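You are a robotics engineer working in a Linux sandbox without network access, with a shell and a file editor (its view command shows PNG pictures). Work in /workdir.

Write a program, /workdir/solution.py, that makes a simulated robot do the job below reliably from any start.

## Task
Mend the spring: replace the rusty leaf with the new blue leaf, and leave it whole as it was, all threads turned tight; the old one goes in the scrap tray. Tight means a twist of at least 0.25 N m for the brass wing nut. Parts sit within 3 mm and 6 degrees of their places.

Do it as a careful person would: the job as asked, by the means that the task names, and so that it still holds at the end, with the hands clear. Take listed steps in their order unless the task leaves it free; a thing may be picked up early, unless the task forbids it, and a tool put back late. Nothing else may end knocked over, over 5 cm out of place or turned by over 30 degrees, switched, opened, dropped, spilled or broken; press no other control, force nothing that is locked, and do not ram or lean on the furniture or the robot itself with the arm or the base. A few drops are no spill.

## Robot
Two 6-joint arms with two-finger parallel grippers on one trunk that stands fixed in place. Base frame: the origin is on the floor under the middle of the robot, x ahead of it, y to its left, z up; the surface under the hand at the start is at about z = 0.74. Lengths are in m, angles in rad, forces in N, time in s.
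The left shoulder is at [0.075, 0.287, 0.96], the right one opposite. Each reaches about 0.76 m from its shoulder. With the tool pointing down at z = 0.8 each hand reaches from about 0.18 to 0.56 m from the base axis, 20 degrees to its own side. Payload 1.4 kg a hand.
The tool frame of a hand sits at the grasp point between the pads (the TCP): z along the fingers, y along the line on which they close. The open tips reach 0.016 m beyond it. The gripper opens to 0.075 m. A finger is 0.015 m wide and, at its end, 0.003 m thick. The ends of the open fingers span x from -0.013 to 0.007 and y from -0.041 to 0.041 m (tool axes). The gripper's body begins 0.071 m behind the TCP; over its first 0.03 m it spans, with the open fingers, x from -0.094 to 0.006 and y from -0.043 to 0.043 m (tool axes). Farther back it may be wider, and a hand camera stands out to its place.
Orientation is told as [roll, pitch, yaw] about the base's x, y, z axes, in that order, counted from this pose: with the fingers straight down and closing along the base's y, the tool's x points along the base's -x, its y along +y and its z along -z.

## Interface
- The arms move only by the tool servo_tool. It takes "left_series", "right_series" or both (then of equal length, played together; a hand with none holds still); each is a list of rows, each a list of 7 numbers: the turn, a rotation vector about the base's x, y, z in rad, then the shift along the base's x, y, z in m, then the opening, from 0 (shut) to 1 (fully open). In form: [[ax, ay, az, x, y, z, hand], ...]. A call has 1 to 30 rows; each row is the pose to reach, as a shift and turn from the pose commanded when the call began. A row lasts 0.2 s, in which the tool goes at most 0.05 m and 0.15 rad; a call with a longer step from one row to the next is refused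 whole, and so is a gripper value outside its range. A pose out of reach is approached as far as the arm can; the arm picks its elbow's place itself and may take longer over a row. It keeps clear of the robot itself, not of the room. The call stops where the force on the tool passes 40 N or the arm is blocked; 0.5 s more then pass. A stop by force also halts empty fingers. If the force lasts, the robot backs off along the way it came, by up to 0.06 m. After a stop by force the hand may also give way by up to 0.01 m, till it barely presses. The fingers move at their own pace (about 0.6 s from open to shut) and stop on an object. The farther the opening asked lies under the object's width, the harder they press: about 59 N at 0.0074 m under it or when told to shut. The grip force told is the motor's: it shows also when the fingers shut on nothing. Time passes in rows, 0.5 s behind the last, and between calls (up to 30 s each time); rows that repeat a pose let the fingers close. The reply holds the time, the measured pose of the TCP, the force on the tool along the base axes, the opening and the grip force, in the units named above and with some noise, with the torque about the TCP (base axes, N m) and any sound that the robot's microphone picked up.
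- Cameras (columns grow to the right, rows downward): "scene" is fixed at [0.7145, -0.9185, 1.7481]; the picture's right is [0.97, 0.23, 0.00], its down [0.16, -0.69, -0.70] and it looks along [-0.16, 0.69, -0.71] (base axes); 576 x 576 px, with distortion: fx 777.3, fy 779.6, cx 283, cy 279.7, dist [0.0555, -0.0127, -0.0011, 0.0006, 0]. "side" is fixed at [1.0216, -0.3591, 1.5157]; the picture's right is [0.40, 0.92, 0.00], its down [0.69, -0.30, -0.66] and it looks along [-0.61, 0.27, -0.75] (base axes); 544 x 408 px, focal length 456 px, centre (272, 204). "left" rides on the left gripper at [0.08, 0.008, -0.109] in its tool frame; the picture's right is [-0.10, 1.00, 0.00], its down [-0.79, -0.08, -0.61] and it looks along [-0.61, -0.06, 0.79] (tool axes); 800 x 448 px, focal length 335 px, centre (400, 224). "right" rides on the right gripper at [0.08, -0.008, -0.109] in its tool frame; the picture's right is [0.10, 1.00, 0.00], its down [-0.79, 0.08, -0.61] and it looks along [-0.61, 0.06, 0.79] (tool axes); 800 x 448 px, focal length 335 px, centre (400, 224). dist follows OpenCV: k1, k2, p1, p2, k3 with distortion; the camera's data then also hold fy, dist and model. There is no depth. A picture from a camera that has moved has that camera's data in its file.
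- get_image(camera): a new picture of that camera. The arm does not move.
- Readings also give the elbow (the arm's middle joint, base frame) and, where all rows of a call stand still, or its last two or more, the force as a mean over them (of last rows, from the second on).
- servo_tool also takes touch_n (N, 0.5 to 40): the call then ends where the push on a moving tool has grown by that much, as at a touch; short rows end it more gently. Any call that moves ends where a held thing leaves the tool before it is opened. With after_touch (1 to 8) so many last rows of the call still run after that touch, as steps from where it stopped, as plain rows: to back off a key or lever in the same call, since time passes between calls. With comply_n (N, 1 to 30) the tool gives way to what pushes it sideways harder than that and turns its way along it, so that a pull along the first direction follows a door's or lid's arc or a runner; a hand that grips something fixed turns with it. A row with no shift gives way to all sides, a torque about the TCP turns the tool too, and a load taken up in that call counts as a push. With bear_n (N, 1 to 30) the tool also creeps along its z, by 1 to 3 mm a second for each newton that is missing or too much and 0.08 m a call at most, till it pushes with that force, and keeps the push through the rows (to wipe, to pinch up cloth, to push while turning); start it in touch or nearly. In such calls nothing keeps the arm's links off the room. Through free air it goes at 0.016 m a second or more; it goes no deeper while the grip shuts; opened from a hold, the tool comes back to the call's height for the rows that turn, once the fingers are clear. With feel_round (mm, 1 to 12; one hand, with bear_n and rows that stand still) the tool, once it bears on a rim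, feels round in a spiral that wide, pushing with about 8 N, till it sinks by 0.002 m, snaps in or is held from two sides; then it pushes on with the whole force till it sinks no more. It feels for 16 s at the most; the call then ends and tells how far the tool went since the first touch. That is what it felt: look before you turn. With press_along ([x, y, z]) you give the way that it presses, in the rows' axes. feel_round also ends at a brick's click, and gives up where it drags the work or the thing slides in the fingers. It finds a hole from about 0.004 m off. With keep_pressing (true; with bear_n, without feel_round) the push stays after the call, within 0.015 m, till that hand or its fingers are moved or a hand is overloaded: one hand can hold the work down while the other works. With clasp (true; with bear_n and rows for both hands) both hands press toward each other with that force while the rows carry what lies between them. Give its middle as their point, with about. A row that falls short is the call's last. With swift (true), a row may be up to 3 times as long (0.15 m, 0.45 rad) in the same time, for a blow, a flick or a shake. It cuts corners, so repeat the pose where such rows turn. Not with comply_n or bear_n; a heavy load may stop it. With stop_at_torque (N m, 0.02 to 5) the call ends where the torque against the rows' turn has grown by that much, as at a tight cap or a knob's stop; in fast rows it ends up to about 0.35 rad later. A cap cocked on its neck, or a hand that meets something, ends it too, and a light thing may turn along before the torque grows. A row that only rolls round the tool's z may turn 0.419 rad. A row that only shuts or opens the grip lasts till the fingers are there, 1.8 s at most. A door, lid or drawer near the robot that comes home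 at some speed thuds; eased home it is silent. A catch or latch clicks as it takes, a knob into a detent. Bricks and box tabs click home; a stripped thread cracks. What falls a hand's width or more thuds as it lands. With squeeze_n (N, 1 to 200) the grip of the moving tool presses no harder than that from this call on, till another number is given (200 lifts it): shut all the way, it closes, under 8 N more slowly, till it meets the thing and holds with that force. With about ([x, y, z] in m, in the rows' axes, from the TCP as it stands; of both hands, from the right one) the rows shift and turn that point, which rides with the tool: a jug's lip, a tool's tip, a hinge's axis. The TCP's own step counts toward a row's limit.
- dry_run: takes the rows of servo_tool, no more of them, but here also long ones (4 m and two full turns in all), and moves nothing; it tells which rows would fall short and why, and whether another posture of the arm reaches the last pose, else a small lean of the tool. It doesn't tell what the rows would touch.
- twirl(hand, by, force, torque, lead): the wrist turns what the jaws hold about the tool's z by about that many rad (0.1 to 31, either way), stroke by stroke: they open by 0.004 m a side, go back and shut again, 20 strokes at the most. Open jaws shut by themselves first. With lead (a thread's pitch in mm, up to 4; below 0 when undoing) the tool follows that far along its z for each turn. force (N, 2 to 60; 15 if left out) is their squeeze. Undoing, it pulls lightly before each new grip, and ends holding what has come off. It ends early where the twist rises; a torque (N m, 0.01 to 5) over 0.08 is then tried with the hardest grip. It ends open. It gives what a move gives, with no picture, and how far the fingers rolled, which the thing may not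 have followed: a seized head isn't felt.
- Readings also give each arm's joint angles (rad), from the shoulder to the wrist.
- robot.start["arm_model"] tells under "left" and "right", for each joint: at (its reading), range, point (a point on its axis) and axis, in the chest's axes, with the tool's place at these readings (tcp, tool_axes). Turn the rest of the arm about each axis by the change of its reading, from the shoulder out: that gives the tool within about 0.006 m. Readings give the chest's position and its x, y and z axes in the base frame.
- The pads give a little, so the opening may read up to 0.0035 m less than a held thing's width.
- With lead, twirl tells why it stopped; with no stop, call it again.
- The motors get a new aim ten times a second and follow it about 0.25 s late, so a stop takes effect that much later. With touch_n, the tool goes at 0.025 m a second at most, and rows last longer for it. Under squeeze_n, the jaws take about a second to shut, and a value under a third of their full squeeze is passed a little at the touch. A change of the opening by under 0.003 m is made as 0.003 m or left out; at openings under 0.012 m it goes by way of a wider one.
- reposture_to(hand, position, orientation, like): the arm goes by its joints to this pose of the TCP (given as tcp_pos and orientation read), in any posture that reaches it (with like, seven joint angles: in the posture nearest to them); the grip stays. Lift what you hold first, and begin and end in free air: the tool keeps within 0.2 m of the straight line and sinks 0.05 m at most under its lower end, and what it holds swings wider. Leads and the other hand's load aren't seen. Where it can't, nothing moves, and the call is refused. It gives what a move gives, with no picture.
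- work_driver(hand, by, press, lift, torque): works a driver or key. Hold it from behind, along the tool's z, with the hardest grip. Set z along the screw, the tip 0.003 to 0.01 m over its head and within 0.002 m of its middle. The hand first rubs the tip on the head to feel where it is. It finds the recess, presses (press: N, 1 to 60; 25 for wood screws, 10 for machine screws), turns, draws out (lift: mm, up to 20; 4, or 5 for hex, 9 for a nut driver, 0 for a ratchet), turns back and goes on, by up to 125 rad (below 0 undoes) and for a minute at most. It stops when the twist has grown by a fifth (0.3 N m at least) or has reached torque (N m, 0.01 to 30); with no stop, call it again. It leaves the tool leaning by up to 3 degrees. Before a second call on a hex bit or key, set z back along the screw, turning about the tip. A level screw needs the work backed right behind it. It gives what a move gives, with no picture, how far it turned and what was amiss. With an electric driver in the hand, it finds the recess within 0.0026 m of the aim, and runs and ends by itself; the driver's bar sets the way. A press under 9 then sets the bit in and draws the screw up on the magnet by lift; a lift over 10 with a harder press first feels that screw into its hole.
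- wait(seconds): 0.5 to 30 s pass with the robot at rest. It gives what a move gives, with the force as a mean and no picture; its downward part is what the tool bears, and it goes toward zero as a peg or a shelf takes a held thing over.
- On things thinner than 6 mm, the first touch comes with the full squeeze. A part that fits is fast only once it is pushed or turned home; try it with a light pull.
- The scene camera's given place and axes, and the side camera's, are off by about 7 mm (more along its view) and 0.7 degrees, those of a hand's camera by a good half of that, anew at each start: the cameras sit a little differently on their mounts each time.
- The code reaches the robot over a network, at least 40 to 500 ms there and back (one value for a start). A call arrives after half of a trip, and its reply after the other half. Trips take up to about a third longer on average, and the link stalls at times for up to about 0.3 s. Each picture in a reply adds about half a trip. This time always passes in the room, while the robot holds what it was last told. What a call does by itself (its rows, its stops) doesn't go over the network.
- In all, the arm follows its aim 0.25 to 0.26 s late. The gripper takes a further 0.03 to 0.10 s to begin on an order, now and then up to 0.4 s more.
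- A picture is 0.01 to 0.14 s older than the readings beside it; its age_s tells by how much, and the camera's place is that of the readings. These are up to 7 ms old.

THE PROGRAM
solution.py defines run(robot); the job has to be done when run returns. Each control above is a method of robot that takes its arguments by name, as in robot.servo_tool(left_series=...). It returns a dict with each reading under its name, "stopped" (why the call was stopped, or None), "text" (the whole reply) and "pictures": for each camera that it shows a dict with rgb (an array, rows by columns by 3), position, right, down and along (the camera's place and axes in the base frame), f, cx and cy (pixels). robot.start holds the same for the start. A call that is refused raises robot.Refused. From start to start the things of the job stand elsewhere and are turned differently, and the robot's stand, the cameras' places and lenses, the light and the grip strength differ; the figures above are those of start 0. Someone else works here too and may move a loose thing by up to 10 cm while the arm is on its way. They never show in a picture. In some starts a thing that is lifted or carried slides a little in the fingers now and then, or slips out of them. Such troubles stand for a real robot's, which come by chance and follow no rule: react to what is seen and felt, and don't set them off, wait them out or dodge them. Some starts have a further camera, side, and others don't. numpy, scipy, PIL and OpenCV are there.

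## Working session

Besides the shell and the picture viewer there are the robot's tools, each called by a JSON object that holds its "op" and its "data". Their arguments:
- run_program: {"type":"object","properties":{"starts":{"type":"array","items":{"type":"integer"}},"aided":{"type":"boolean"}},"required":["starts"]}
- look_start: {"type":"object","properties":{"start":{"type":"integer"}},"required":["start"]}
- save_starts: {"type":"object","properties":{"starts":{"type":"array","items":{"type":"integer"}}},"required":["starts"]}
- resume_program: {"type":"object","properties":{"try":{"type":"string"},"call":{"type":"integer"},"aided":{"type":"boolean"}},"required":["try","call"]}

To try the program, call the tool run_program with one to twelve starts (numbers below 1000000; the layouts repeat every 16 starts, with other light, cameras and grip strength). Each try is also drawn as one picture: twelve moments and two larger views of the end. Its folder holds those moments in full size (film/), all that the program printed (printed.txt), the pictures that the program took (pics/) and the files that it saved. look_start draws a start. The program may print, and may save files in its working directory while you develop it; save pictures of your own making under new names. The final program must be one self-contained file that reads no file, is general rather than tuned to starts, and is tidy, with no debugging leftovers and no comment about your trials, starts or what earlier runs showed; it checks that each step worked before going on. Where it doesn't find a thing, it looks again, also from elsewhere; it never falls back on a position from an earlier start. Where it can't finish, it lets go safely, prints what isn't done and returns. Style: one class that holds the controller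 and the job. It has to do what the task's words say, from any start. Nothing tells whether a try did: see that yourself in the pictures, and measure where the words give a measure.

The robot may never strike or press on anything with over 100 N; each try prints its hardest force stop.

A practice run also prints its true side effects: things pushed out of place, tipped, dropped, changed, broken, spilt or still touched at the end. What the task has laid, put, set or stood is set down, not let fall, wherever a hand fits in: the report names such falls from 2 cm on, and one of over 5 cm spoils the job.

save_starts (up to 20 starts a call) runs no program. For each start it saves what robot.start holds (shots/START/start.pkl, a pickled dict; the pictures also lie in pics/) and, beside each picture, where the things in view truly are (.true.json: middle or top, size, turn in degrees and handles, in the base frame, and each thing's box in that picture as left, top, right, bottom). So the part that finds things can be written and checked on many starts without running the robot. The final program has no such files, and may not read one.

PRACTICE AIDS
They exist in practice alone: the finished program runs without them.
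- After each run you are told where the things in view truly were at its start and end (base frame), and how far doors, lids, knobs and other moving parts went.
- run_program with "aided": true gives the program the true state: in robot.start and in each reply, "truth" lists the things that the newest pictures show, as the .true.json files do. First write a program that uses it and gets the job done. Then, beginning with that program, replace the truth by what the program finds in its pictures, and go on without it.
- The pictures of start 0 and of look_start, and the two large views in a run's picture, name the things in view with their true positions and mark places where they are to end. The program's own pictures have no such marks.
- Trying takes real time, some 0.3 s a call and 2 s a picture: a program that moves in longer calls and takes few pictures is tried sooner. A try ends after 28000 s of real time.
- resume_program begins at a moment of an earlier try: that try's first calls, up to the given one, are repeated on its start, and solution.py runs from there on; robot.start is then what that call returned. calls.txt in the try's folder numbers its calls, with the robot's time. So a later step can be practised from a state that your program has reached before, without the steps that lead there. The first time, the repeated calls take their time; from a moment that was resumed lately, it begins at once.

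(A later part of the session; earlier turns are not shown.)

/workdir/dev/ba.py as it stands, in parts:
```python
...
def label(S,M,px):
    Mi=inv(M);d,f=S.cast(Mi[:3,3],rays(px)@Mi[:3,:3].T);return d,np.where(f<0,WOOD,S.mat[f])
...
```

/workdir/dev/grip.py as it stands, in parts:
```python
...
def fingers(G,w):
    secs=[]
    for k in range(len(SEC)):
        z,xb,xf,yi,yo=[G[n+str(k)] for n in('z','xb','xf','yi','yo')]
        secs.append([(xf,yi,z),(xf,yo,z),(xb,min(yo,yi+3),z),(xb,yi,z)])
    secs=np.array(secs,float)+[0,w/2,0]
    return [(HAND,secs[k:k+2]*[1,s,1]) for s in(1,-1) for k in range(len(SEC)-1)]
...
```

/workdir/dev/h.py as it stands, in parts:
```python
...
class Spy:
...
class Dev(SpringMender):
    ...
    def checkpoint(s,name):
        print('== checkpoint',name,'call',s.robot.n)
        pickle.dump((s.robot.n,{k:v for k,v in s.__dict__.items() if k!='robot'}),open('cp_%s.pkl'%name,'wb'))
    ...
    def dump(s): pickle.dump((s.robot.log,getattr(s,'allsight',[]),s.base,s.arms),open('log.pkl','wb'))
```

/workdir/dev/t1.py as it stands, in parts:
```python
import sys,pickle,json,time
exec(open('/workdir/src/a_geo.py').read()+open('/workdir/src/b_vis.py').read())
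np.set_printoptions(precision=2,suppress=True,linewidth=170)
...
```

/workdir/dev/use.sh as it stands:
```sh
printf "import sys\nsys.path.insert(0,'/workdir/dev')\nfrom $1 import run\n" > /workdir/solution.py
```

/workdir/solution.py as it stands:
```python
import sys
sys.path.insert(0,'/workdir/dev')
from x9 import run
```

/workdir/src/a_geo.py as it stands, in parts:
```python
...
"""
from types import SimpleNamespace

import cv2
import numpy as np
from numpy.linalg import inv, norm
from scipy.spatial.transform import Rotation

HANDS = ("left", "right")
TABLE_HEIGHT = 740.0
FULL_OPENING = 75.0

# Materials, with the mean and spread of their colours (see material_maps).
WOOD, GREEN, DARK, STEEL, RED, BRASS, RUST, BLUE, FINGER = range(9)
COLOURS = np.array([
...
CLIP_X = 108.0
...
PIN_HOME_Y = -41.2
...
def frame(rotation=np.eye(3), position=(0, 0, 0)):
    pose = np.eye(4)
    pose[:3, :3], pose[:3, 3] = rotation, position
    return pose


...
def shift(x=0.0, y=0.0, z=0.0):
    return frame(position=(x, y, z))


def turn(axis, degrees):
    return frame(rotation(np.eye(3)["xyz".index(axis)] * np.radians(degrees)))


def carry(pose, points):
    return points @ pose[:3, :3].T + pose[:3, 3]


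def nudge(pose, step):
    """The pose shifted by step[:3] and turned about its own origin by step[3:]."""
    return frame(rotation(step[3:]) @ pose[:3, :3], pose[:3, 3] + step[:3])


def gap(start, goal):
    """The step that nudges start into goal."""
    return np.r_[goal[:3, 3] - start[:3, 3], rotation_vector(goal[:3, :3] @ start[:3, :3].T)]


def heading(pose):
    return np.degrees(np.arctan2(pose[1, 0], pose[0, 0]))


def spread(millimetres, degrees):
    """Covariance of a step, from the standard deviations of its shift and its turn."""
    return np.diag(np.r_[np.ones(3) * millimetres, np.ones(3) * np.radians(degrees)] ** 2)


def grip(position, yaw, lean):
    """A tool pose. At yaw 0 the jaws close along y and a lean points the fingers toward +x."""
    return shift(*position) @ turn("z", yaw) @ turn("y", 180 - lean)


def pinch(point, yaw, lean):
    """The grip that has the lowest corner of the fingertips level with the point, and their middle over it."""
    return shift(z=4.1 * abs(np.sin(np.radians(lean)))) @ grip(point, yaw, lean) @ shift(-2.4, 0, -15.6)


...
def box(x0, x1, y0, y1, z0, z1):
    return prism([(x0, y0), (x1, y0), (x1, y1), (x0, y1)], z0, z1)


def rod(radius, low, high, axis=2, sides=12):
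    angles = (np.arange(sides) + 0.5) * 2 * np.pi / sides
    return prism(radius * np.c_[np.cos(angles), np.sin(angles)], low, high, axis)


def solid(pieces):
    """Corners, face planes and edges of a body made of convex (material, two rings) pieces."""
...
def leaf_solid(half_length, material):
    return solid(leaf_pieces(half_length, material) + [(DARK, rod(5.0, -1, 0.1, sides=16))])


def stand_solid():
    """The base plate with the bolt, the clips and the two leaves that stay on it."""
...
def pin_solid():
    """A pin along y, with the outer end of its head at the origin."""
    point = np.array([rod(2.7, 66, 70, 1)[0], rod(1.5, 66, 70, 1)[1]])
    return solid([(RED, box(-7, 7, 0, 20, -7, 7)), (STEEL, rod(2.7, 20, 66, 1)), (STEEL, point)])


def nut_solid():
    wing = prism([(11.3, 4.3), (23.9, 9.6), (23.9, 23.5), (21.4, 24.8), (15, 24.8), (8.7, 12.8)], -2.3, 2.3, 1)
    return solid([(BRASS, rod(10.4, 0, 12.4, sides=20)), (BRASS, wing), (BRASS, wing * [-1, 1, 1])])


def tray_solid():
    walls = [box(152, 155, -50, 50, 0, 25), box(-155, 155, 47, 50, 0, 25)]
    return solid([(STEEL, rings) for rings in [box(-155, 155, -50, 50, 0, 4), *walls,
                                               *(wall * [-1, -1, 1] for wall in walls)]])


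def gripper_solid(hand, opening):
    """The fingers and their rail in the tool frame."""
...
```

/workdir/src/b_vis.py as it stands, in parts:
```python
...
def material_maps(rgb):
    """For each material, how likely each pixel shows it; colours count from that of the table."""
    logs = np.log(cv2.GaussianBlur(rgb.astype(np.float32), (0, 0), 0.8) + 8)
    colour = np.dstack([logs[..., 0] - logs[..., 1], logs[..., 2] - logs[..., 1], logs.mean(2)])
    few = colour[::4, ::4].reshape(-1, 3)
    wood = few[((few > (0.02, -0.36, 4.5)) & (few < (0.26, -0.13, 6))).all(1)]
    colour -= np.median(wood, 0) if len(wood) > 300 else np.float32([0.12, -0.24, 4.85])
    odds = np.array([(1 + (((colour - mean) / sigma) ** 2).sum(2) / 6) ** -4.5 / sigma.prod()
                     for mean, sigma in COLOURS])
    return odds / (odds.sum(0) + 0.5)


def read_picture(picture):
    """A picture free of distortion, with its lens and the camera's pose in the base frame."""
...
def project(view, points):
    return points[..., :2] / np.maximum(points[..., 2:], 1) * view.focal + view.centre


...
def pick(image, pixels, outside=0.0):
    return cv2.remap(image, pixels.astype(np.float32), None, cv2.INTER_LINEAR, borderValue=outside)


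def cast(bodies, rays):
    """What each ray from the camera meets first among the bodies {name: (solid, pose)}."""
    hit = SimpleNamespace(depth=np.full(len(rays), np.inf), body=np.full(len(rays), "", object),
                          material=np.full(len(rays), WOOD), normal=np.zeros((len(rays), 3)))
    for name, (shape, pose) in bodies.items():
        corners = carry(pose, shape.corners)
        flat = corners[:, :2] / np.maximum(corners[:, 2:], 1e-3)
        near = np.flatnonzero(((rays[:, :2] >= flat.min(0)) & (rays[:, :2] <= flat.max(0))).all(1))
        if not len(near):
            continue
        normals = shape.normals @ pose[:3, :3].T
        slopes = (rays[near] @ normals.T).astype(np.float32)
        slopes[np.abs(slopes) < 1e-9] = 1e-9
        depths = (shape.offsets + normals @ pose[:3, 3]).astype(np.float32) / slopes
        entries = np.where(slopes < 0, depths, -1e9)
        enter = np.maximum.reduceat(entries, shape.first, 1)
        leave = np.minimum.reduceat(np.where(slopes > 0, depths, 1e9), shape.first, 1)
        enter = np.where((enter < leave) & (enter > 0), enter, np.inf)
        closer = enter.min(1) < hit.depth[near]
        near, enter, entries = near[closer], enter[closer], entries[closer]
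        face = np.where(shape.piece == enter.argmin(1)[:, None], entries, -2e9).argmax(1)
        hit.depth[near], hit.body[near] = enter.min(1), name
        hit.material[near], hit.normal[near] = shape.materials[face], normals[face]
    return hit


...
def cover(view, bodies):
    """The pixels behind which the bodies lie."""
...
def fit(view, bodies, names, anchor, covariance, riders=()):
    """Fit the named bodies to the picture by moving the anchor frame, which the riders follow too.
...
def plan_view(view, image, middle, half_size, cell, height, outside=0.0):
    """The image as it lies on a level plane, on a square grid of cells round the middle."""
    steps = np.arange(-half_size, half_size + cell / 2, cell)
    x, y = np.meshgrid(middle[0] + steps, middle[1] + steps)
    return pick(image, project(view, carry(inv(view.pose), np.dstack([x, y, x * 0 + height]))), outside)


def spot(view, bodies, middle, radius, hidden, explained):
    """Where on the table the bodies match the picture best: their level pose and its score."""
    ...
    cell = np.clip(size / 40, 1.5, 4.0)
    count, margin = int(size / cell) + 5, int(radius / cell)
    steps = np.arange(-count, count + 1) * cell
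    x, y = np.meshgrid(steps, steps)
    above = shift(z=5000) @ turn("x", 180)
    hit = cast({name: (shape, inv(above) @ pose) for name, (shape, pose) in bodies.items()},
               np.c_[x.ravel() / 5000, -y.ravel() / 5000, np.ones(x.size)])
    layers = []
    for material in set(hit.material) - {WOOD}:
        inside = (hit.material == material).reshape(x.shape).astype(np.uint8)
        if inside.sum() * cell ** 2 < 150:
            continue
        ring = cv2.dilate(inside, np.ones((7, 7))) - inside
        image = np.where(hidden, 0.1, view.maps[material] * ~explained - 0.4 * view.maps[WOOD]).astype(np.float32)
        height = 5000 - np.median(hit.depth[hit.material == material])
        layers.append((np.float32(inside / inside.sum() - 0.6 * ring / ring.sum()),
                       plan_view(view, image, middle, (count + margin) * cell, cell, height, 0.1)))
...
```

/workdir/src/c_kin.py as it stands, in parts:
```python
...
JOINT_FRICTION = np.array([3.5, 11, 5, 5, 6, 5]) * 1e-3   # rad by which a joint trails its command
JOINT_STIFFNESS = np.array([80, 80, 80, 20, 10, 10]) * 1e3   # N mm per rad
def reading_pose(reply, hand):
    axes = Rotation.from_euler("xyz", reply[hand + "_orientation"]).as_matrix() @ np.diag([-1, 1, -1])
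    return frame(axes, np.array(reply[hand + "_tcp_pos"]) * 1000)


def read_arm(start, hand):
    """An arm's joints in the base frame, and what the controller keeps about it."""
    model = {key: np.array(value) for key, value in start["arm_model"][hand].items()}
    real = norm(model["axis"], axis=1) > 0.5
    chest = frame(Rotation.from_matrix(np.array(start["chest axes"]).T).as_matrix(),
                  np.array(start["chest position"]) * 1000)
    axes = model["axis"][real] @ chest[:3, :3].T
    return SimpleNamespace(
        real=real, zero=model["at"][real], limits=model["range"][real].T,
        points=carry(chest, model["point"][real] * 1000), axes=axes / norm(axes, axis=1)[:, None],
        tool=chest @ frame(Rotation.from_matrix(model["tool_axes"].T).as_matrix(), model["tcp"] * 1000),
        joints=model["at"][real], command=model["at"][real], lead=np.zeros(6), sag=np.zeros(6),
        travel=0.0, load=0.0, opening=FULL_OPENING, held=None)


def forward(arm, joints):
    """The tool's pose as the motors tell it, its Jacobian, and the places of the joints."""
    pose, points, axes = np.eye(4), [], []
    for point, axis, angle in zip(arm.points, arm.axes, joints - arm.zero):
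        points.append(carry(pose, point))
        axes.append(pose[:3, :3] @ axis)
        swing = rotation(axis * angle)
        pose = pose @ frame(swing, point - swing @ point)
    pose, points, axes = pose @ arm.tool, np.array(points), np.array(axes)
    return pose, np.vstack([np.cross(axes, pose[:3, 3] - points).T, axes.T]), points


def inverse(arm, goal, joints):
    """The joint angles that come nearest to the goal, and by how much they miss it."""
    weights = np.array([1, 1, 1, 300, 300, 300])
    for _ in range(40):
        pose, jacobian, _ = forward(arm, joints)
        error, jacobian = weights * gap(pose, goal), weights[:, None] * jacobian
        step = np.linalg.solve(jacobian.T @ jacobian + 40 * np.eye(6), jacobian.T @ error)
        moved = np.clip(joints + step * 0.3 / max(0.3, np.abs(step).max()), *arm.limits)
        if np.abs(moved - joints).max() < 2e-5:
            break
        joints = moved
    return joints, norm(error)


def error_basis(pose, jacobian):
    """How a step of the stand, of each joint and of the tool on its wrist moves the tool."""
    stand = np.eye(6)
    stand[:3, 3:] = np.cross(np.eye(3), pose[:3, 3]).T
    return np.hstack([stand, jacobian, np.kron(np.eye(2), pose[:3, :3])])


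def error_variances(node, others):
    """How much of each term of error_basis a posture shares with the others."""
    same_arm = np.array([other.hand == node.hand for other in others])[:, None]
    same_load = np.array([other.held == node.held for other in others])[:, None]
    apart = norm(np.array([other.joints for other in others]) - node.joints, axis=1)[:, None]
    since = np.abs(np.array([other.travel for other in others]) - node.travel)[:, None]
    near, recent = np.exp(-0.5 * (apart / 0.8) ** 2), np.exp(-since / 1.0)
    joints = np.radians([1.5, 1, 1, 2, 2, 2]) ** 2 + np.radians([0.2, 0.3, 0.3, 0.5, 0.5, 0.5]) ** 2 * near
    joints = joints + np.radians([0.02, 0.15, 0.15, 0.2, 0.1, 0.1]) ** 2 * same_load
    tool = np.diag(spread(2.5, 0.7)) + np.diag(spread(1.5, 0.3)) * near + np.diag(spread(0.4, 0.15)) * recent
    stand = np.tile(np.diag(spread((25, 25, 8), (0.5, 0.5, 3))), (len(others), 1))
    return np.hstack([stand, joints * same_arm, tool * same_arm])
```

View /workdir/view/m.png

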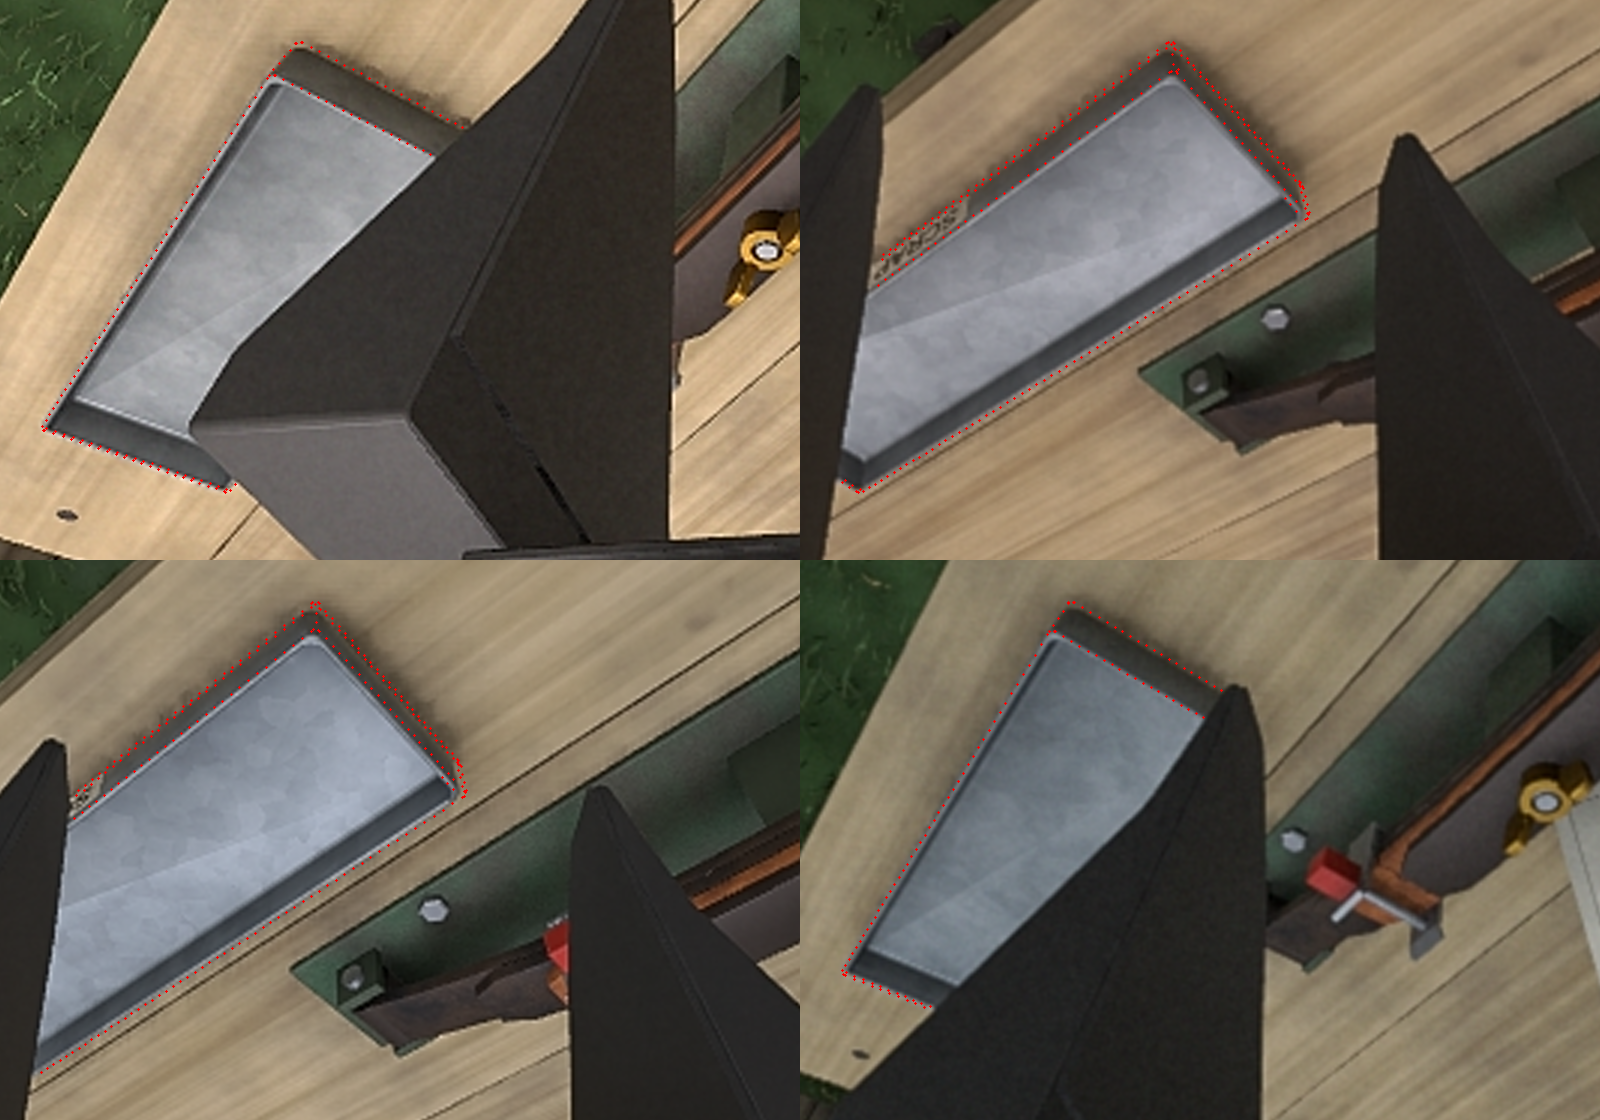

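```bash
cd /workdir; grep -v " fit " runs/017_start0/printed.txt | cut -c1-200
```

```text
59.08239885998919
2 hand 58.7 [0.0, -0.07, 0.18] [] 19.5
    meas nut True (0.1 0.1 91.7 | -0.1 -0.3 75.0) 
4 hand 57.9 [-0.05, -0.03, 0.37] [] 19.5
    meas nut True (0.1 0.2 91.7 | -0.2 -0.4 75.0) 
6 hand 56.5 [0.11, -0.02, 0.44] [] 19.5
    meas nut True (0.3 0.1 91.6 | 0.1 -0.4 74.8) 
8 hand 54.7 [-0.13, -0.02, 0.52] [] 19.599999999999998
    meas nut True (0.3 0.2 91.7 | 0.1 -0.1 74.4) 
10 hand 52.8 [-0.08, -0.07, 0.43] [] 19.599999999999998
    meas nut True (0.3 0.3 91.7 | -0.1 -0.4 74.0) 
13 hand 49.7 [-0.1, 0.02, 0.47] [] 19.8
    meas nut True (0.4 0.3 91.6 | -0.1 -0.5 73.8) 
16 hand 47.3 [-0.12, -0.02, 0.63] [] 19.8
    meas nut True (0.3 0.3 91.7 | -0.4 -0.7 73.3) 
20 hand 44.4 [-0.14, -0.34, 0.82] [] 19.900000000000002
    meas nut True (0.3 0.2 91.6 | -0.3 -0.6 72.0) 
25 hand 40.5 [-0.31, -0.36, 0.95] [] 19.900000000000002
    meas nut True (0.3 0.3 91.4 | -0.4 -0.6 68.6) 
30 hand 36.3 [-0.29, -0.41, 1.04] [] 20.2
    meas nut True (0.3 0.3 91.2 | -0.4 -0.6 65.6) 
Traceback (most recent call last):
  File "/workdir/dev/x9.py", line 8, in run
    s.play(h,[s.joints_for(h,G(y0-d,91.5),arm.joints)[0]]*5);r=s.reply
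    ~~~~~~^^^^^^^^^^^^^^^^^^^^^^^^^^^^^^^^^^^^^^^^^^^^^^^^^^
  File "/tmp/all_src.py", line 630, in play
    self.take_readings(self.robot.servo_tool(**{hand + "_series": rows}, **options))
                       ~~~~~~~~~~~~~~~~~~~~~^^^^^^^^^^^^^^^^^^^^^^^^^^^^^^^^^^^^^^^
  File "/workdir/dev/h.py", line 30, in g
    s.n+=1;r=f(**k);s.log.append((s.n,name,k,{a:b for a,b in r.items() if a not in('pictures','arm_model')}));s.last=r;return r
             ~^^^^^
Refused: row 1 steps farther than a row can; nothing moved
```

```bash
cd /workdir; cp -r src src_old; python - <<'E'
p='src/a_geo.py';s=open(p).read()
s=s.replace("""from types import SimpleNamespace

import cv2
import numpy as np
from numpy.linalg import inv, norm
""","""from functools import partial, reduce
from types import SimpleNamespace

import cv2
import numpy as np
from numpy.linalg import inv, norm
from scipy import ndimage
""")
s=s.replace("""# Materials, with the mean and spread of their colours (see material_maps).
WOOD, GREEN, DARK, STEEL, RED, BRASS, RUST, BLUE, FINGER = range(9)""","""# Materials, with the mean and spread of their colours (see material_maps). PLAIN is anything but wood.
WOOD, GREEN, DARK, STEEL, RED, BRASS, RUST, BLUE, PLAIN, FINGER = range(10)""")
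s=s.replace('''def spread(millimetres''','''def level(x, y, z, yaw):
    """Level poses, one for each element of the arguments."""
    x, y, z, yaw = (np.ravel(each) for each in np.broadcast_arrays(x, y, z, np.radians(yaw)))
    poses = np.tile(np.eye(4), (len(x), 1, 1))
    poses[:, :3, :3], poses[:, :3, 3] = Rotation.from_rotvec(np.outer(yaw, (0, 0, 1))).as_matrix(), np.c_[x, y, z]
    return poses


def spread(millimetres''')
s=s.replace("""    return SimpleNamespace(
        corners=np.array(corners), normals""","""    points = [np.linspace(corners[i], corners[j], int(norm(corners[j] - corners[i]) / 12) + 2) for i, j, _, _ in edges]
    return SimpleNamespace(
        hulls=[rings.reshape(-1, 3) for _, rings in pieces], points=np.unique(np.vstack(points).round(), axis=0),
        corners=np.array(corners), normals""")
s=s.replace("""    return solid([(STEEL, rings) for rings in [box(-155, 155, -50, 50, 0, 4), *walls,
                                               *(wall * [-1, -1, 1] for wall in walls)]])
""","""    return solid([(STEEL, box(-152, 152, -47, 47, 0, 4))] + [(PLAIN, wall * [k, k, 1]) for wall in walls for k in (1, -1)])


def trunk_solid():
    \"\"\"The slab that carries the arms, and the arms' feet, in the base frame.\"\"\"
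    return solid([(PLAIN, box(-80, 163, -428, 428, 798, 860))]
                 + [(PLAIN, rod(48, 860, 1000, sides=8) + [60, y, 0]) for y in (300, -300)])


def hand_points(hand, opening):
    \"\"\"Points on the outside of a whole hand, with its camera and wrist, in the tool frame.\"\"\"
    finger = np.array([box(-1.7, 6.5, 0, 3.5, 15.6, 0)[0], box(-75, 6.5, 0, 27, -62, 0)[0]]) + [0, opening / 2, 0]
    camera = box(70, 102, -6, 22, -135, -100) * [1, 1 if hand == "left" else -1, 1]
    return solid([(FINGER, rings) for rings in (
        finger, finger * [1, -1, 1], camera, box(0, 70, -5, 5, -128, -118), box(-76, -12, -32, 32, -230, -101),
        box(-94, 6, -43, 43, -101, -70), box(-94, 6, -14, 14, -71, -70))]).points
""")
open(p,'w').write(s)

p='src/b_vis.py';s=open(p).read()
s=s.replace("""    return odds / (odds.sum(0) + 0.5)
""","""    odds /= odds.sum(0) + 0.5
    return np.vstack([odds, 1 - odds[:1]])
""")
s=s.replace("""        corners = carry(pose, shape.corners)
        for piece in np.split(corners, shape.edges[np.searchsorted(shape.edges[:, 2], shape.first[1:]), 0]):
            if (piece[:, 2] > 5).sum() > 2:
                cv2.fillConvexPoly(mask, cv2.convexHull(project(view, piece[piece[:, 2] > 5]).astype(np.int32)), 1)
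""","""        for corners in shape.hulls:
            corners = carry(pose, corners)
            points = np.linspace(corners[:, None], corners, 2 if corners[:, 2].min() > 20 else 30).reshape(-1, 3)
            if (points[:, 2] > 20).any():
                cv2.fillConvexPoly(mask, cv2.convexHull(project(view, points[points[:, 2] > 20]).astype(np.int32)), 1)
""")
s=s.replace("""    return pick(image, project(view, carry(inv(view.pose), np.dstack([x, y, x * 0 + height]))), outside)
""","""    points = carry(inv(view.pose), np.dstack([x, y, x * 0 + height]))
    steep = view.pose[2, 3] - height > 0.35 * norm(points, axis=2)
    return np.where(steep & (points[..., 2] > 1), pick(image, project(view, points), outside), np.float32(outside))
""")
s=s.replace("set(hit.material) - {WOOD}:","set(hit.material) - {WOOD, PLAIN}:")
open(p,'w').write(s)

p='src/c_kin.py';s=open(p).read()
s=s.replace("travel=0.0, load=0.0, opening=FULL_OPENING, held=None)","travel=0.0, load=0.0, opening=FULL_OPENING, held=None, parked=False)")
s=s.replace('''def error_basis(''','''def strain(arm, poses):
    """How near each tool pose in the base frame is to the arm's limits; infinite beyond them."""
    wrist = poses[:, :3, :3] @ (-44, 0, -166) + poses[:, :3, 3] - (*arm.points[0, :2], arm.points[1, 2])
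    outward = wrist * (1, 1, 0) / norm(wrist[:, :2], axis=1)[:, None]
    sideways = np.cross((0, 0, 1), outward)
    hinge = np.cross(sideways, poses[:, :3, 2])
    hinge /= norm(hinge, axis=1)[:, None]
    pointing = np.cross(hinge, sideways)
    span = wrist - 74 * pointing - 20 * outward
    length = norm(span, axis=1)
    forearm = np.arcsin(span[:, 2] / length) - np.arccos(np.clip((length - 6200 / length) / 504, -1, 1))
    bend = np.degrees(forearm - np.arctan2(pointing[:, 2], (pointing * outward).sum(1)))
    roll = np.degrees(np.arccos(np.clip((hinge * poses[:, :3, 0]).sum(1), -1, 1)))
    cost = (np.maximum(length - 400, 0) / 60) ** 2 + (np.maximum(roll - 90, 0) / 15) ** 2
    return np.where((length < 503) & (length > 170) & (roll < 111) & (bend < 98), cost, np.inf)


def error_basis(''')
s=s.rstrip('\n')+'''


# ---------------------------------------------------------------- room

CELL = 4.0
AXES = (*[np.arange(-520, 521, CELL, np.float32)] * 2, np.arange(0, 300, CELL, np.float32))
AMPLE = 24.0


def stamp(field, shape, pose):
    """Enter a body in a field, which holds each cell's distance from the nearest thing."""
    normals = shape.normals @ pose[:3, :3].T
    planes = np.c_[normals, shape.offsets + normals @ pose[:3, 3]].astype(np.float32)
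    for piece, corners in enumerate(shape.hulls):
        corners = carry(pose, corners)
        spans = tuple(slice(*np.searchsorted(axis, (along.min() - AMPLE, along.max() + AMPLE)))
                      for axis, along in zip(AXES, corners.T))
        x, y, z = np.ix_(*(axis[span] for axis, span in zip(AXES, spans)))
        distance = reduce(np.maximum, (a * x + b * y + (c * z - d) for a, b, c, d in planes[shape.piece == piece]))
        field[spans] = np.minimum(field[spans], distance)


def overhead(field):
    """The field for things that come down or go up: each cell counts what lies above it too."""
    return np.minimum.accumulate(field[..., ::-1], 2)[..., ::-1].copy()


def clearance(field, poses, points):
    """For each pose, the least value that the field has at the points carried by it."""
    least = [np.zeros(0)]
    for first in range(0, len(poses), 2000):
        some = poses[first:first + 2000]
        places = some[:, :3, :3] @ points.T + some[:, :3, 3:] - [[axis[0]] for axis in AXES]
        least.append(ndimage.map_coordinates(field, places.transpose(1, 0, 2) / CELL, order=1, mode="nearest").min(1))
    return np.concatenate(least)


def crowding(room, least, enough):
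    return np.where(room > least, 6 * (np.maximum(enough - room, 0) / (enough - least)) ** 2, np.inf)


def flood(start, costs):
    """The cheapest sum of costs from the start to each cell of a grid, by steps between neighbours."""
    while True:
        sums = np.minimum(start, ndimage.minimum_filter(start, 3, mode="nearest") + costs)
        if (sums == start).all():
            return sums
        start = sums


def trace_back(sums, cell):
    """The cells on the cheapest way from the start of a flood to this cell."""
    way, padded = [np.array(cell)], np.pad(sums, 1, constant_values=np.inf)
    while sums[tuple(way[0])] > 0:
        around = padded[tuple(slice(i, i + 3) for i in way[0])]
        way.insert(0, way[0] + np.unravel_index(around.argmin(), around.shape) - 1)
    return np.array(way)
'''
open(p,'w').write(s)
E
cat > src/d_ctl.py <<'E'


def require(condition, trouble):
    if not condition:
        raise RuntimeError(trouble)


class SpringMender:
    """Steers the arms by what the cameras see, and does the job with them."""

    def __init__(self, robot):
        self.robot = robot
        self.arms = {hand: read_arm(robot.start, hand) for hand in HANDS}
        self.base = np.eye(4)
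        self.sightings = []
        self.votes = np.zeros((2, len(AXES[0]), len(AXES[1])))
        self.take_readings(robot.start)
        leaf = dict(width=35.0, way_out=shift(z=35), grips=[
            (lean / 25, pinch((0, 0, -5.7), yaw, lean)) for yaw in (0, 180) for lean in (0, 10, 18, 25, 31, 36, 40)])
        pin = dict(width=13.0, way_out=shift(y=-65), rest_height=7.0, grips=[
            (abs(lean - 27) / 10, pinch((0, 7, -4.5), 90, lean)) for lean in (22, 27, 32, 37)])
        self.parts = {
            "stand": self.part(stand_solid(), np.eye(4)),
            "rusty leaf": self.part(leaf_solid(130, RUST), shift(z=84), weight=5.6, rest_height=17.4, **leaf),
            "short leaf": self.part(leaf_solid(85, DARK), shift(z=92), weight=3.7, rest_height=11.2, **leaf),
            "blue leaf": self.part(leaf_solid(130, BLUE), shift(z=84), False, weight=5.6, rest_height=17.4, **leaf),
            "nut": self.part(nut_solid(), shift(z=92), width=20.0, way_out=shift(z=30)),
            "left pin": self.part(pin_solid(), shift(-CLIP_X, PIN_HOME_Y, 82.5) @ turn("x", 1.8), **pin),
            "right pin": self.part(pin_solid(), shift(CLIP_X, PIN_HOME_Y, 82.5) @ turn("x", 1.8), **pin),
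            "tray": self.part(tray_solid(), None, False)}

    @staticmethod
    def part(shape, home, fitted=True, weight=0.0, rest_height=0.0, **handling):
        """A thing of the job. Its pose counts from the tool while it is held, and is None while unknown."""
        return SimpleNamespace(shape=shape, home=home, fitted=fitted, pose=home if fitted else None, spot=None,
                               weight=weight, rest_height=rest_height, **handling)

    # ------------------------------------------------------------ where the hands are

    def take_readings(self, reply):
        self.reply = reply
        for hand, arm in self.arms.items():
            arm.width = reply[hand + "_grip_width"] * 1000
            self.set_joints(hand, reading_pose(reply, hand), np.array(reply[hand + "_joint angles"])[arm.real])

    def set_joints(self, hand, reading, near):
        arm = self.arms[hand]
        joints = inverse(arm, reading, near)[0]
        arm.travel += norm(joints - arm.joints)
        arm.joints = joints

    def node(self, hand, joints):
        """A posture of an arm, with the tool's pose as the motors tell it."""
        arm = self.arms[hand]
        pose, jacobian = forward(arm, joints)
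        pose = self.base @ pose
        return SimpleNamespace(hand=hand, joints=joints, load=arm.load, pose=pose,
                               travel=arm.travel + norm(joints - arm.joints),
                               basis=error_basis(pose, np.kron(np.eye(2), self.base[:3, :3]) @ jacobian))

    def shared_error(self, node, others):
        bases = np.array([other.basis for other in others])
        return np.einsum("af,nf,nbf->anb", node.basis, error_variances(node, others), bases).reshape(6, -1)

    def learn(self, node, true_pose, covariance):
        """Add a sighting to the Gaussian process that tells how far the motors' readings are off."""
        node.error, node.noise = gap(node.pose, true_pose), covariance + spread(0.1, 0.03)
        self.sightings = self.sightings[:10] + self.sightings[10:][-110:] + [node]
        gram = np.vstack([self.shared_error(each, self.sightings) for each in self.sightings])
        for i, each in enumerate(self.sightings):
            gram[6 * i:6 * i + 6, 6 * i:6 * i + 6] += each.noise
        self.precision = inv(gram)
        weights = self.precision @ np.concatenate([each.error for each in self.sightings])
        self.terms = np.array([w @ each.basis for w, each in zip(weights.reshape(-1, 6), self.sightings)])

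    def error_terms(self, node):
        if not self.sightings:
            return np.zeros(node.basis.shape[1])
        return (error_variances(node, self.sightings) * self.terms).sum(0)

    def doubt(self, node):
        covariance = self.shared_error(node, [node])
        if self.sightings:
            shared = self.shared_error(node, self.sightings)
            covariance = covariance - shared @ self.precision @ shared.T
        return (covariance + covariance.T) / 2

    def robot_frame(self):
        """Where the robot's base stands, by all sightings so far."""
        return nudge(np.eye(4), self.error_terms(self.node("left", self.arms["left"].joints))[:6]) @ self.base

    def tool(self, hand, joints=None):
        """The true pose of the tool, now or at other joint angles."""
        node = self.node(hand, self.arms[hand].joints if joints is None else joints)
        return nudge(node.pose, node.basis @ self.error_terms(node))

    def joints_for(self, hand, goal, joints):
        """The joint angles, near the given ones, that truly bring the tool to the goal."""
        for _ in range(4):
            before, node = joints, self.node(hand, joints)
            reading = inv(self.base) @ nudge(goal, -node.basis @ self.error_terms(node))
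            joints = inverse(self.arms[hand], reading, joints)[0]
            if np.abs(joints - before).max() < 0.004:
                break
        return joints

    # ------------------------------------------------------------ moving

    def play(self, hand, commands, **options):
        """Send the arm through these joint angles. Tells why it stopped, if it did."""
        arm = self.arms[hand]
        for first in range(0, len(commands), 30):
            start = forward(arm, arm.command)[0]
            steps = [gap(start, forward(arm, joints)[0]) for joints in commands[first:first + 30]]
            rows = [[*step[3:].tolist(), *(step[:3] / 1000).tolist(), arm.opening / FULL_OPENING] for step in steps]
            self.take_readings(self.robot.servo_tool(**{hand + "_series": rows}, **options))
            if self.reply["stopped"]:
                arm.command, arm.lead = arm.joints, -arm.sag
                return self.reply["stopped"]
            if "out of reach" in self.reply["text"]:
                arm.command = arm.joints + commands[-1] - arm.aim
                return f"the {hand} hand fell short"
            arm.command = commands[first + len(rows) - 1]
        return None

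    def drive(self, hand, *goals, stride=30.0, **options):
        """Go through the goals in straight lines, leading each joint by its friction, sag and load."""
        arm = self.arms[hand]
        arm.parked = False
        pose, joints, commands = self.tool(hand), arm.joints, [arm.command]
        for goal in goals:
            way = gap(pose, goal)
            count = max(int(max(norm(way[:3]) / stride, norm(way[3:]) / 0.13)) + 1, 3 // len(goals))
            for share in np.arange(1, count + 1) / count:
                arm.aim = self.joints_for(hand, nudge(pose, way * share), joints)
                change, joints = (arm.aim - joints) / JOINT_FRICTION, arm.aim
                arm.lead = arm.lead + (np.sign(change) * JOINT_FRICTION - arm.lead) * (1 - np.exp(-0.7 * abs(change)))
                command = arm.aim + arm.lead + arm.sag + arm.load * forward(arm, joints)[1][2] / JOINT_STIFFNESS
                step = gap(forward(arm, commands[-1])[0], forward(arm, command)[0])
                pieces = int(max(norm(step[:3]) / 44, norm(step[3:]) / 0.14)) + 1
                commands += list(np.linspace(commands[-1], command, pieces + 1)[1:])
            pose = goal
        return self.play(hand, commands[1:] + commands[-1:], **options)

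    def press(self, hand, *goals, stride=4.0):
        """Drive toward a pose that something may keep the hand from."""
        stop = self.drive(hand, *goals, stride=stride)
        require(not stop, stop)

    def move(self, hand, *goals, tolerance=12.0, stride=30.0):
        """Drive through free air, then correct the last pose. Tells whether it came within the tolerance."""
        arm = self.arms[hand]
        sag, misses = arm.sag, []
        while len(misses) < 3 or (len(misses) < 10 and min(misses[-3:]) < 4):
            self.press(hand, *(goals[-1:] if misses else goals), stride=stride)
            short = np.clip(arm.aim - arm.joints, -0.03, 0.03)
            arm.sag, arm.lead = arm.sag + 0.2 * short, arm.lead + 0.4 * short
            off = gap(self.tool(hand), goals[-1])
            if norm(off[:3] / tolerance) < 1 and norm(off[3:]) < 0.015 + 0.004 * np.max(tolerance):
                return True
            misses.append(norm(off[:3]))
        arm.sag, arm.lead = sag, arm.lead + arm.sag - sag
        require(misses[-1] < 15, f"something is in the {hand} hand's way")
        return False

    def set_opening(self, hand, opening):
        arm = self.arms[hand]
        arm.opening = float(opening)
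        self.play(hand, [arm.command])

    def travel(self, hand, goal, tolerance=12.0):
        """Move to the goal in an arc that passes over all that stands between, with the other arm out of the way."""
        arm, start = self.arms[hand], self.tool(hand)
        for other in HANDS:
            if other != hand and not self.arms[other].parked and not self.parking(hand, goal):
                self.park(other)
        way = gap(start, goal)
        count = int(max(norm(way[:2]) / 22, norm(way[3:]) / 0.11)) + 2
        route = np.array([self.tool(hand, joints) for joints in
                          np.linspace(arm.joints, self.joints_for(hand, goal, arm.zero), count)])
        route[:, 2, 3] = np.linspace(start[2, 3], goal[2, 3], count)
        points, field = hand_points(hand, max(arm.opening, arm.width)), overhead(self.obstacles(arm.held))
        if arm.held:
            points = np.vstack([points, carry(self.parts[arm.held].pose, self.parts[arm.held].shape.points)])
        for _ in range(30):
            route[(clearance(field, route, points) < 18) & (route[:, 2, 3] < 180), 2, 3] += 6
        route[:, 2, 3] = np.maximum(route[:, 2, 3], np.minimum(ndimage.maximum_filter1d(route[:, 2, 3], 5), 185))
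        robot = self.robot_frame()
        for _ in range(12):
            beyond = np.isinf(strain(arm, inv(robot) @ route))
            inward = carry(robot, arm.points[0])[:2] - route[beyond, :2, 3]
            route[beyond, :2, 3] += 3 * inward / norm(inward, axis=1)[:, None]
        return self.move(hand, *route, goal, tolerance=tolerance)

    def parking(self, hand, goal):
        return goal[2, 3] > 250

    def park(self, hand):
        self.travel(hand, self.robot_frame() @ grip((275, 365 if hand == "left" else -365, 1000), 0, 3), 25.0)
        self.arms[hand].parked = True

    # ------------------------------------------------------------ seeing

    def place_of(self, name):
        for hand, arm in self.arms.items():
            if arm.held == name:
                return self.tool(hand) @ self.parts[name].pose
        return self.parts[name].pose

    def bodies(self, view):
        """All that is known to stand before the camera, in its frame."""
        bodies = {name: (part.shape, inv(view.pose) @ self.place_of(name))
                  for name, part in self.parts.items() if part.pose is not None}
        bodies["trunk"] = (TRUNK, inv(view.pose) @ self.robot_frame())
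        if view.camera in HANDS:
            arm = self.arms[view.camera]
            bodies["gripper"] = (gripper_solid(view.camera, arm.width), inv(arm.mount))
        return bodies

    def picture(self, camera):
        return self.robot.get_image(camera=camera)["pictures"][camera]

    def calibrate_mount(self, hand, picture):
        """Find how the camera sits on its hand from the outline of the open fingers."""
        arm, view = self.arms[hand], read_picture(picture)
        arm.told_mount = inv(forward(arm, arm.joints)[0]) @ view.told
        shape = gripper_solid(hand, arm.width)
        view.size = view.size - (0, 18)
        points, across = outline(view, {"gripper": (shape, inv(arm.told_mount))}, ["gripper"], 3.0)
        bright = np.maximum(np.clip((view.shade.mean(2) - 135) / 25, 0, 1), 1 - view.maps[DARK] * 3).clip(0, 1)
        best = np.zeros(3)
        for span, blur in ((12, 5), (3, 2), (1, 1)):
            grid = np.stack(np.meshgrid(*[np.linspace(-span, span, 13)] * 3), -1).reshape(-1, 3)
            offsets = best + grid * (0.8, 0.8, 1.5)
            image, pixels = cv2.GaussianBlur(bright, (0, 0), blur), project(view, points + offsets[:, None])
            contrast = pick(image, pixels + 1.5 * blur * across) - pick(image, pixels - 1.5 * blur * across)
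            best = offsets[contrast.mean(1).argmax()]
        anchor = shift(*best)
        result = fit(view, {"gripper": (shape, anchor @ inv(arm.told_mount))}, ["gripper"], anchor, spread(3, 0.45))
        arm.mount = arm.told_mount @ inv(anchor @ nudge(np.eye(4), result.step))
        return result.agreement > 0.4

    def find_stand(self, pictures):
        """Set the frame of the stand from the picture that shows the whole spring best."""
        whole = {name: (part.shape, part.pose) for name, part in self.parts.items() if part.fitted}
        found = []
        for camera, picture in pictures.items():
            view = read_picture(picture)
            view.pose, nothing = shift(z=-TABLE_HEIGHT) @ view.told, np.zeros(view.size[::-1], bool)
            place, score = spot(view, whole, (450, 0), 450, nothing, nothing)
            found.append((score * (0.75 if camera in HANDS else 1), place))
        score, place = max(found, key=lambda each: each[0])
        self.base, self.sightings = inv(shift(z=TABLE_HEIGHT) @ place), []
        return score > 0.17

    def look(self, camera, picture=None):
        """Take a picture, and measure the camera's pose by the spring wherever that shows in it."""
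        view = read_picture(picture or self.picture(camera))
        view.camera = camera
        if camera in HANDS:
            arm = self.arms[camera]
            self.set_joints(camera, view.told @ inv(arm.told_mount), arm.joints)
            node, pivot = self.node(camera, arm.joints), self.tool(camera)
            view.pose, covariance = pivot @ arm.mount, 2 * self.doubt(node) + spread(1.5, 0.5)
        else:
            pivot, covariance = np.eye(4), spread((20, 20, 12), (0.8, 0.8, 2.5))
            view.pose = self.robot_frame() @ view.told
        bodies, anchor = self.bodies(view), shift(*pivot[:3, 3])
        world = [name for name in bodies if name not in ("gripper", *(arm.held for arm in self.arms.values()))]
        result = fit(view, bodies, [name for name in world if name in self.parts and self.parts[name].fitted],
                     inv(view.pose) @ anchor, covariance, world)
        view.sure = result.agreement > 0.45 and len(result.points) > 200
        if view.sure:
            correction = anchor @ inv(nudge(np.eye(4), result.step)) @ inv(anchor)
            view.pose = correction @ view.pose
            if camera in HANDS:
                self.learn(node, correction @ pivot, inv(result.information + inv(covariance)))
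                view.pose = self.tool(camera) @ arm.mount
        if camera in HANDS and self.sightings:
            shown = np.float32(~cover(view, self.bodies(view).values()))
            self.votes += [plan_view(view, image, (0, 0), AXES[0][-1], CELL, 0).T
                           for image in (shown * view.maps[WOOD], shown)]
        return view

    def measure(self, view, name, covariance):
        """Refine the pose of a part from a picture. Tells whether the part showed there."""
        bodies, part = self.bodies(view), self.parts[name]
        result = fit(view, bodies, [name], bodies[name][1], covariance)
        part.quality = result.agreement * result.score
        seen = result.agreement > 0.45 and result.score > 0.65
        if seen:
            part.pose = part.pose @ nudge(np.eye(4), result.step)
        return seen

    def measure_lying(self, view, name, reach):
        """Refine the pose of a part that lies level, at most about this far from where it is thought to be."""
        part = self.parts[name]
        part.pose = level(*part.pose[:2, 3], part.rest_height, heading(part.pose))[0]
        return self.measure(view, name, spread((reach / 2, reach / 2, 0.3), (0.2, 0.2, 2 + reach / 4)))

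    def measure_held(self, hand):
        """Look how the held part sits between the fingers, where it may have slid or tipped."""
        name, view = self.arms[hand].held, self.look(hand)
        axes = np.kron(np.eye(2), self.parts[name].pose[:3, :3])
        require(any(self.measure(view, name, axes.T @ spread((slide, 0.7, slide), (1.5, tip, 2.5)) @ axes)
                    for slide, tip in ((2, 3), (7, 10))), f"the {name} is not where it was in the hand")
        return view

    def find_loose(self, views, name, middle, radius):
        """Search the table round the middle for a part. Tells whether it was found."""
        part, found = self.parts[name], []
        before, lying = part.pose, shift(z=part.rest_height)
        for view in views:
            part.pose = None
            others = self.bodies(view)
            hidden = cover(view, [others.pop(each) for each in ("gripper", "trunk") if each in others])
            found.append((*spot(view, {name: (part.shape, lying)}, middle, radius, hidden, cover(view, others.values())), view))
        for place, score, view in sorted(found, key=lambda each: -each[1]):
            part.pose = place @ lying
            if score > 0.3 and self.measure_lying(view, name, 24 if name == "tray" else 12):
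                return True
        part.pose = before
        return False

    def survey_views(self):
        """Pictures of the whole table: from above the spring, from the parked hands and from the fixed cameras."""
        self.travel("left", grip((-70, -20, 210), heading(self.base), 10))
        views = [self.look("left")]
        self.park("left")
        return views + [self.look(camera) for camera in self.robot.start["pictures"]]

    def find(self, name):
        """Make sure that the place of a loose part is known."""
        require(self.parts[name].pose is not None or self.find_loose(self.survey_views(), name, (0, -50), 430),
                f"the {name} is nowhere to be seen")

    # ------------------------------------------------------------ planning

    def table(self):
        """For each cell of the plan, whether it is known to be table top: bare, or under a known thing."""
        wood, shown = (ndimage.uniform_filter(votes, 3) for votes in self.votes)
        top = (wood > 0.45 * shown) & (shown > 0.2)
        for name, part in self.parts.items():
            if part.pose is not None and all(arm.held != name for arm in self.arms.values()):
                cells = (carry(part.pose, part.shape.corners)[:, 1::-1] - AXES[0][0]) / CELL
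                outline = cv2.convexHull(cells.round().astype(np.int32))
                top |= ndimage.binary_dilation(cv2.fillConvexPoly(np.zeros(top.shape), outline, 1), iterations=3)
        regions = ndimage.label(ndimage.binary_opening(ndimage.binary_closing(top, iterations=2), iterations=3))[0]
        return ndimage.binary_fill_holes(regions == regions[len(regions) // 2, len(regions) // 2])

    def obstacles(self, without=None, spots=False):
        """The field of distances to all but one part, and if asked to the spots kept for the others."""
        field = np.full([len(axis) for axis in AXES], AMPLE, np.float32)
        # What hides the table behind the spring is taken for the instruction card, which leans back.
        card = ndimage.distance_transform_edt(self.table() | (AXES[1] < 48)) * CELL
        for k in np.flatnonzero(AXES[2] < 280):
            back = int(0.45 * k)
            field[:, back:, k] = np.minimum(card[:, :card.shape[1] - back], AMPLE)
        stamp(field, TRUNK, self.robot_frame())
        for name, part in self.parts.items():
            for pose in (part.pose, part.spot if spots else None):
                if pose is not None and name != without:
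                    stamp(field, part.shape, pose)
        return field

    def effort(self, field, hand, tools, opening, way_out=None):
        """What each tool pose costs in strain and crowding, coming from above; infinite where it can't be had."""
        robot, points = inv(self.robot_frame()), hand_points(hand, opening)
        ends = [tools] if way_out is None else [tools, way_out @ tools]
        cost = np.max([strain(self.arms[hand], robot @ end) for end in (*ends, shift(z=35) @ tools)], 0)
        for end in ends:
            able = np.isfinite(cost)
            cost[able] += crowding(clearance(field, end[able], points), 2, 16) / len(ends)
        return cost

    def ways(self, name, few, many, grips=None):
        """For each hand and grip: the effort of carrying the part between the best of few poses and each of many."""
        part, field = self.parts[name], overhead(self.obstacles(name))

        def effort(hand, pinched, poses):
            on_spring = poses[:, 2, 3].min() > 60
            cost = np.zeros(len(poses)) if on_spring else crowding(clearance(field, poses, part.shape.points), 1, 2)
            able = np.isfinite(cost)
            cost[able] = self.effort(field, hand, poses[able] @ pinched, part.width + SPARE_OPENING,
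                                     part.way_out if on_spring else None)
            return cost

        for hand, (cost, pinched) in grips or [(hand, each) for hand in HANDS for each in part.grips]:
            cost += effort(hand, pinched, few).min()
            if np.isfinite(cost) and len(many):
                yield hand, pinched, cost + effort(hand, pinched, many)

    def onward(self, name, poses, goals):
        """The least effort of carrying the part from each of the poses to one of the goals."""
        return np.min([np.full(len(poses), np.inf), *(costs for _, _, costs in self.ways(name, goals, poses))], 0)

    def choose(self, name, goals, costs=0.0):
        """The hand, the grip and the goal for carrying the part with the least effort, if it can be done."""
        grips = [(hand, (0.0, inv(self.parts[name].pose))) for hand, arm in self.arms.items() if arm.held == name]
        plans = [((costs + efforts).min(), hand, pinched, goals[(costs + efforts).argmin()])
                 for hand, pinched, efforts in self.ways(name, self.place_of(name)[None], goals, grips)]
        cost, *plan = min(plans, key=lambda each: each[0], default=(np.inf,))
        return plan if np.isfinite(cost) else None

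    def resting(self, name, poses):
        """What it costs to leave the part at each pose, so near the table's edge."""
        margins = np.float32(ndimage.distance_transform_edt(self.table()) * CELL)[..., None]
        return crowding(clearance(margins, poses, self.parts[name].shape.corners), 5, 20)

    def free_spots(self, name, goals=None):
        """Places on the table to lay the part, and their costs; with goals, those from which it gets on cost less."""
        part = self.parts[name]
        x, y, yaw = np.meshgrid(np.arange(-420, 421, 14), np.arange(-252, 253, 12), np.arange(0, 360, 15))
        spots = level(x, y, part.rest_height, yaw)
        costs = norm(spots[:, :2, 3] - self.place_of(name)[:2, 3], axis=1) / 120 + self.resting(name, spots)
        spots, costs = spots[np.isfinite(costs)], costs[np.isfinite(costs)]
        costs += crowding(clearance(overhead(self.obstacles(name, True)), spots, part.shape.points), 12, AMPLE)
        spots, costs = spots[np.isfinite(costs)], costs[np.isfinite(costs)]
        return spots, costs if goals is None else costs + np.minimum(self.onward(name, spots, goals), 100)
E
python - <<'E'
p='/workdir/src/c_kin.py';s=open(p).read()
s=s.replace('''    """The tool's pose as the motors tell it, its Jacobian, and the places of the joints."""''','''    """The tool's pose as the motors tell it, and its Jacobian."""''')
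s=s.replace("axes.T]), points","axes.T])").replace("pose, jacobian, _ = forward","pose, jacobian = forward")
s=s.replace("same_load = np.array([other.held == node.held for other in others])[:, None]","same_load = np.array([other.load == node.load for other in others])[:, None]")
s=s.replace("AMPLE = 24.0\n","AMPLE = 24.0\nTRUNK = trunk_solid()\n")
s=s.replace("travel=0.0, load=0.0,","aim=model[\"at\"][real], travel=0.0, load=0.0,")
open(p,'w').write(s)
p='/workdir/src/a_geo.py';s=open(p).read()
s=s.replace("FULL_OPENING = 75.0\n","FULL_OPENING = 75.0\nSPARE_OPENING = 18.0\n")
open(p,'w').write(s)
E
cat > src/e_job.py <<'E'

    # ------------------------------------------------------------ the job

    def survey(self):
        pictures = self.robot.start["pictures"]
        for hand in HANDS:
            self.calibrate_mount(hand, pictures[hand])
        require(self.find_stand(pictures), "the spring is nowhere to be seen")
        for hand in HANDS:
            self.look(hand, pictures[hand])
        views = self.survey_views()
        require(views[0].sure, "the spring is not where it seemed to be")
        for name in ("blue leaf", "tray"):
            require(self.find_loose(views, name, (0, -50), 430), f"the {name} is nowhere to be seen")
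E
cat > dev/x10.py <<'E'
from h import *
def run(robot):
    s=Dev(Spy(robot))
    try: s.survey();s.checkpoint('survey')
    finally: s.dump()
E
sh dev/use.sh x10; cd dev; python -c "
from h import *
print(len(hand_points('left',53)),len(leaf_solid(130,RUST).points),len(nut_solid().points),len(pin_solid().points))
st=pickle.load(open('/workdir/shots/0/start.pkl','rb'));arm=read_arm(st,'left');r=np.random.default_rng(0);n=0;bad=0
P=np.array([grip((r.uniform(200,650),r.uniform(-150,500),r.uniform(760,950)),r.uniform(-170,120),r.uniform(0,40)) for _ in range(400)]);c=strain(arm,P)
t=np.zeros((2,2),int)
for p,k in zip(P,c): t[int(np.isfinite(k)),int(inverse(arm,p,arm.zero)[1]<1)]+=1
print(t)
"
```

```text
378 176 96 88
[[175  21]
 [  0 204]]
```

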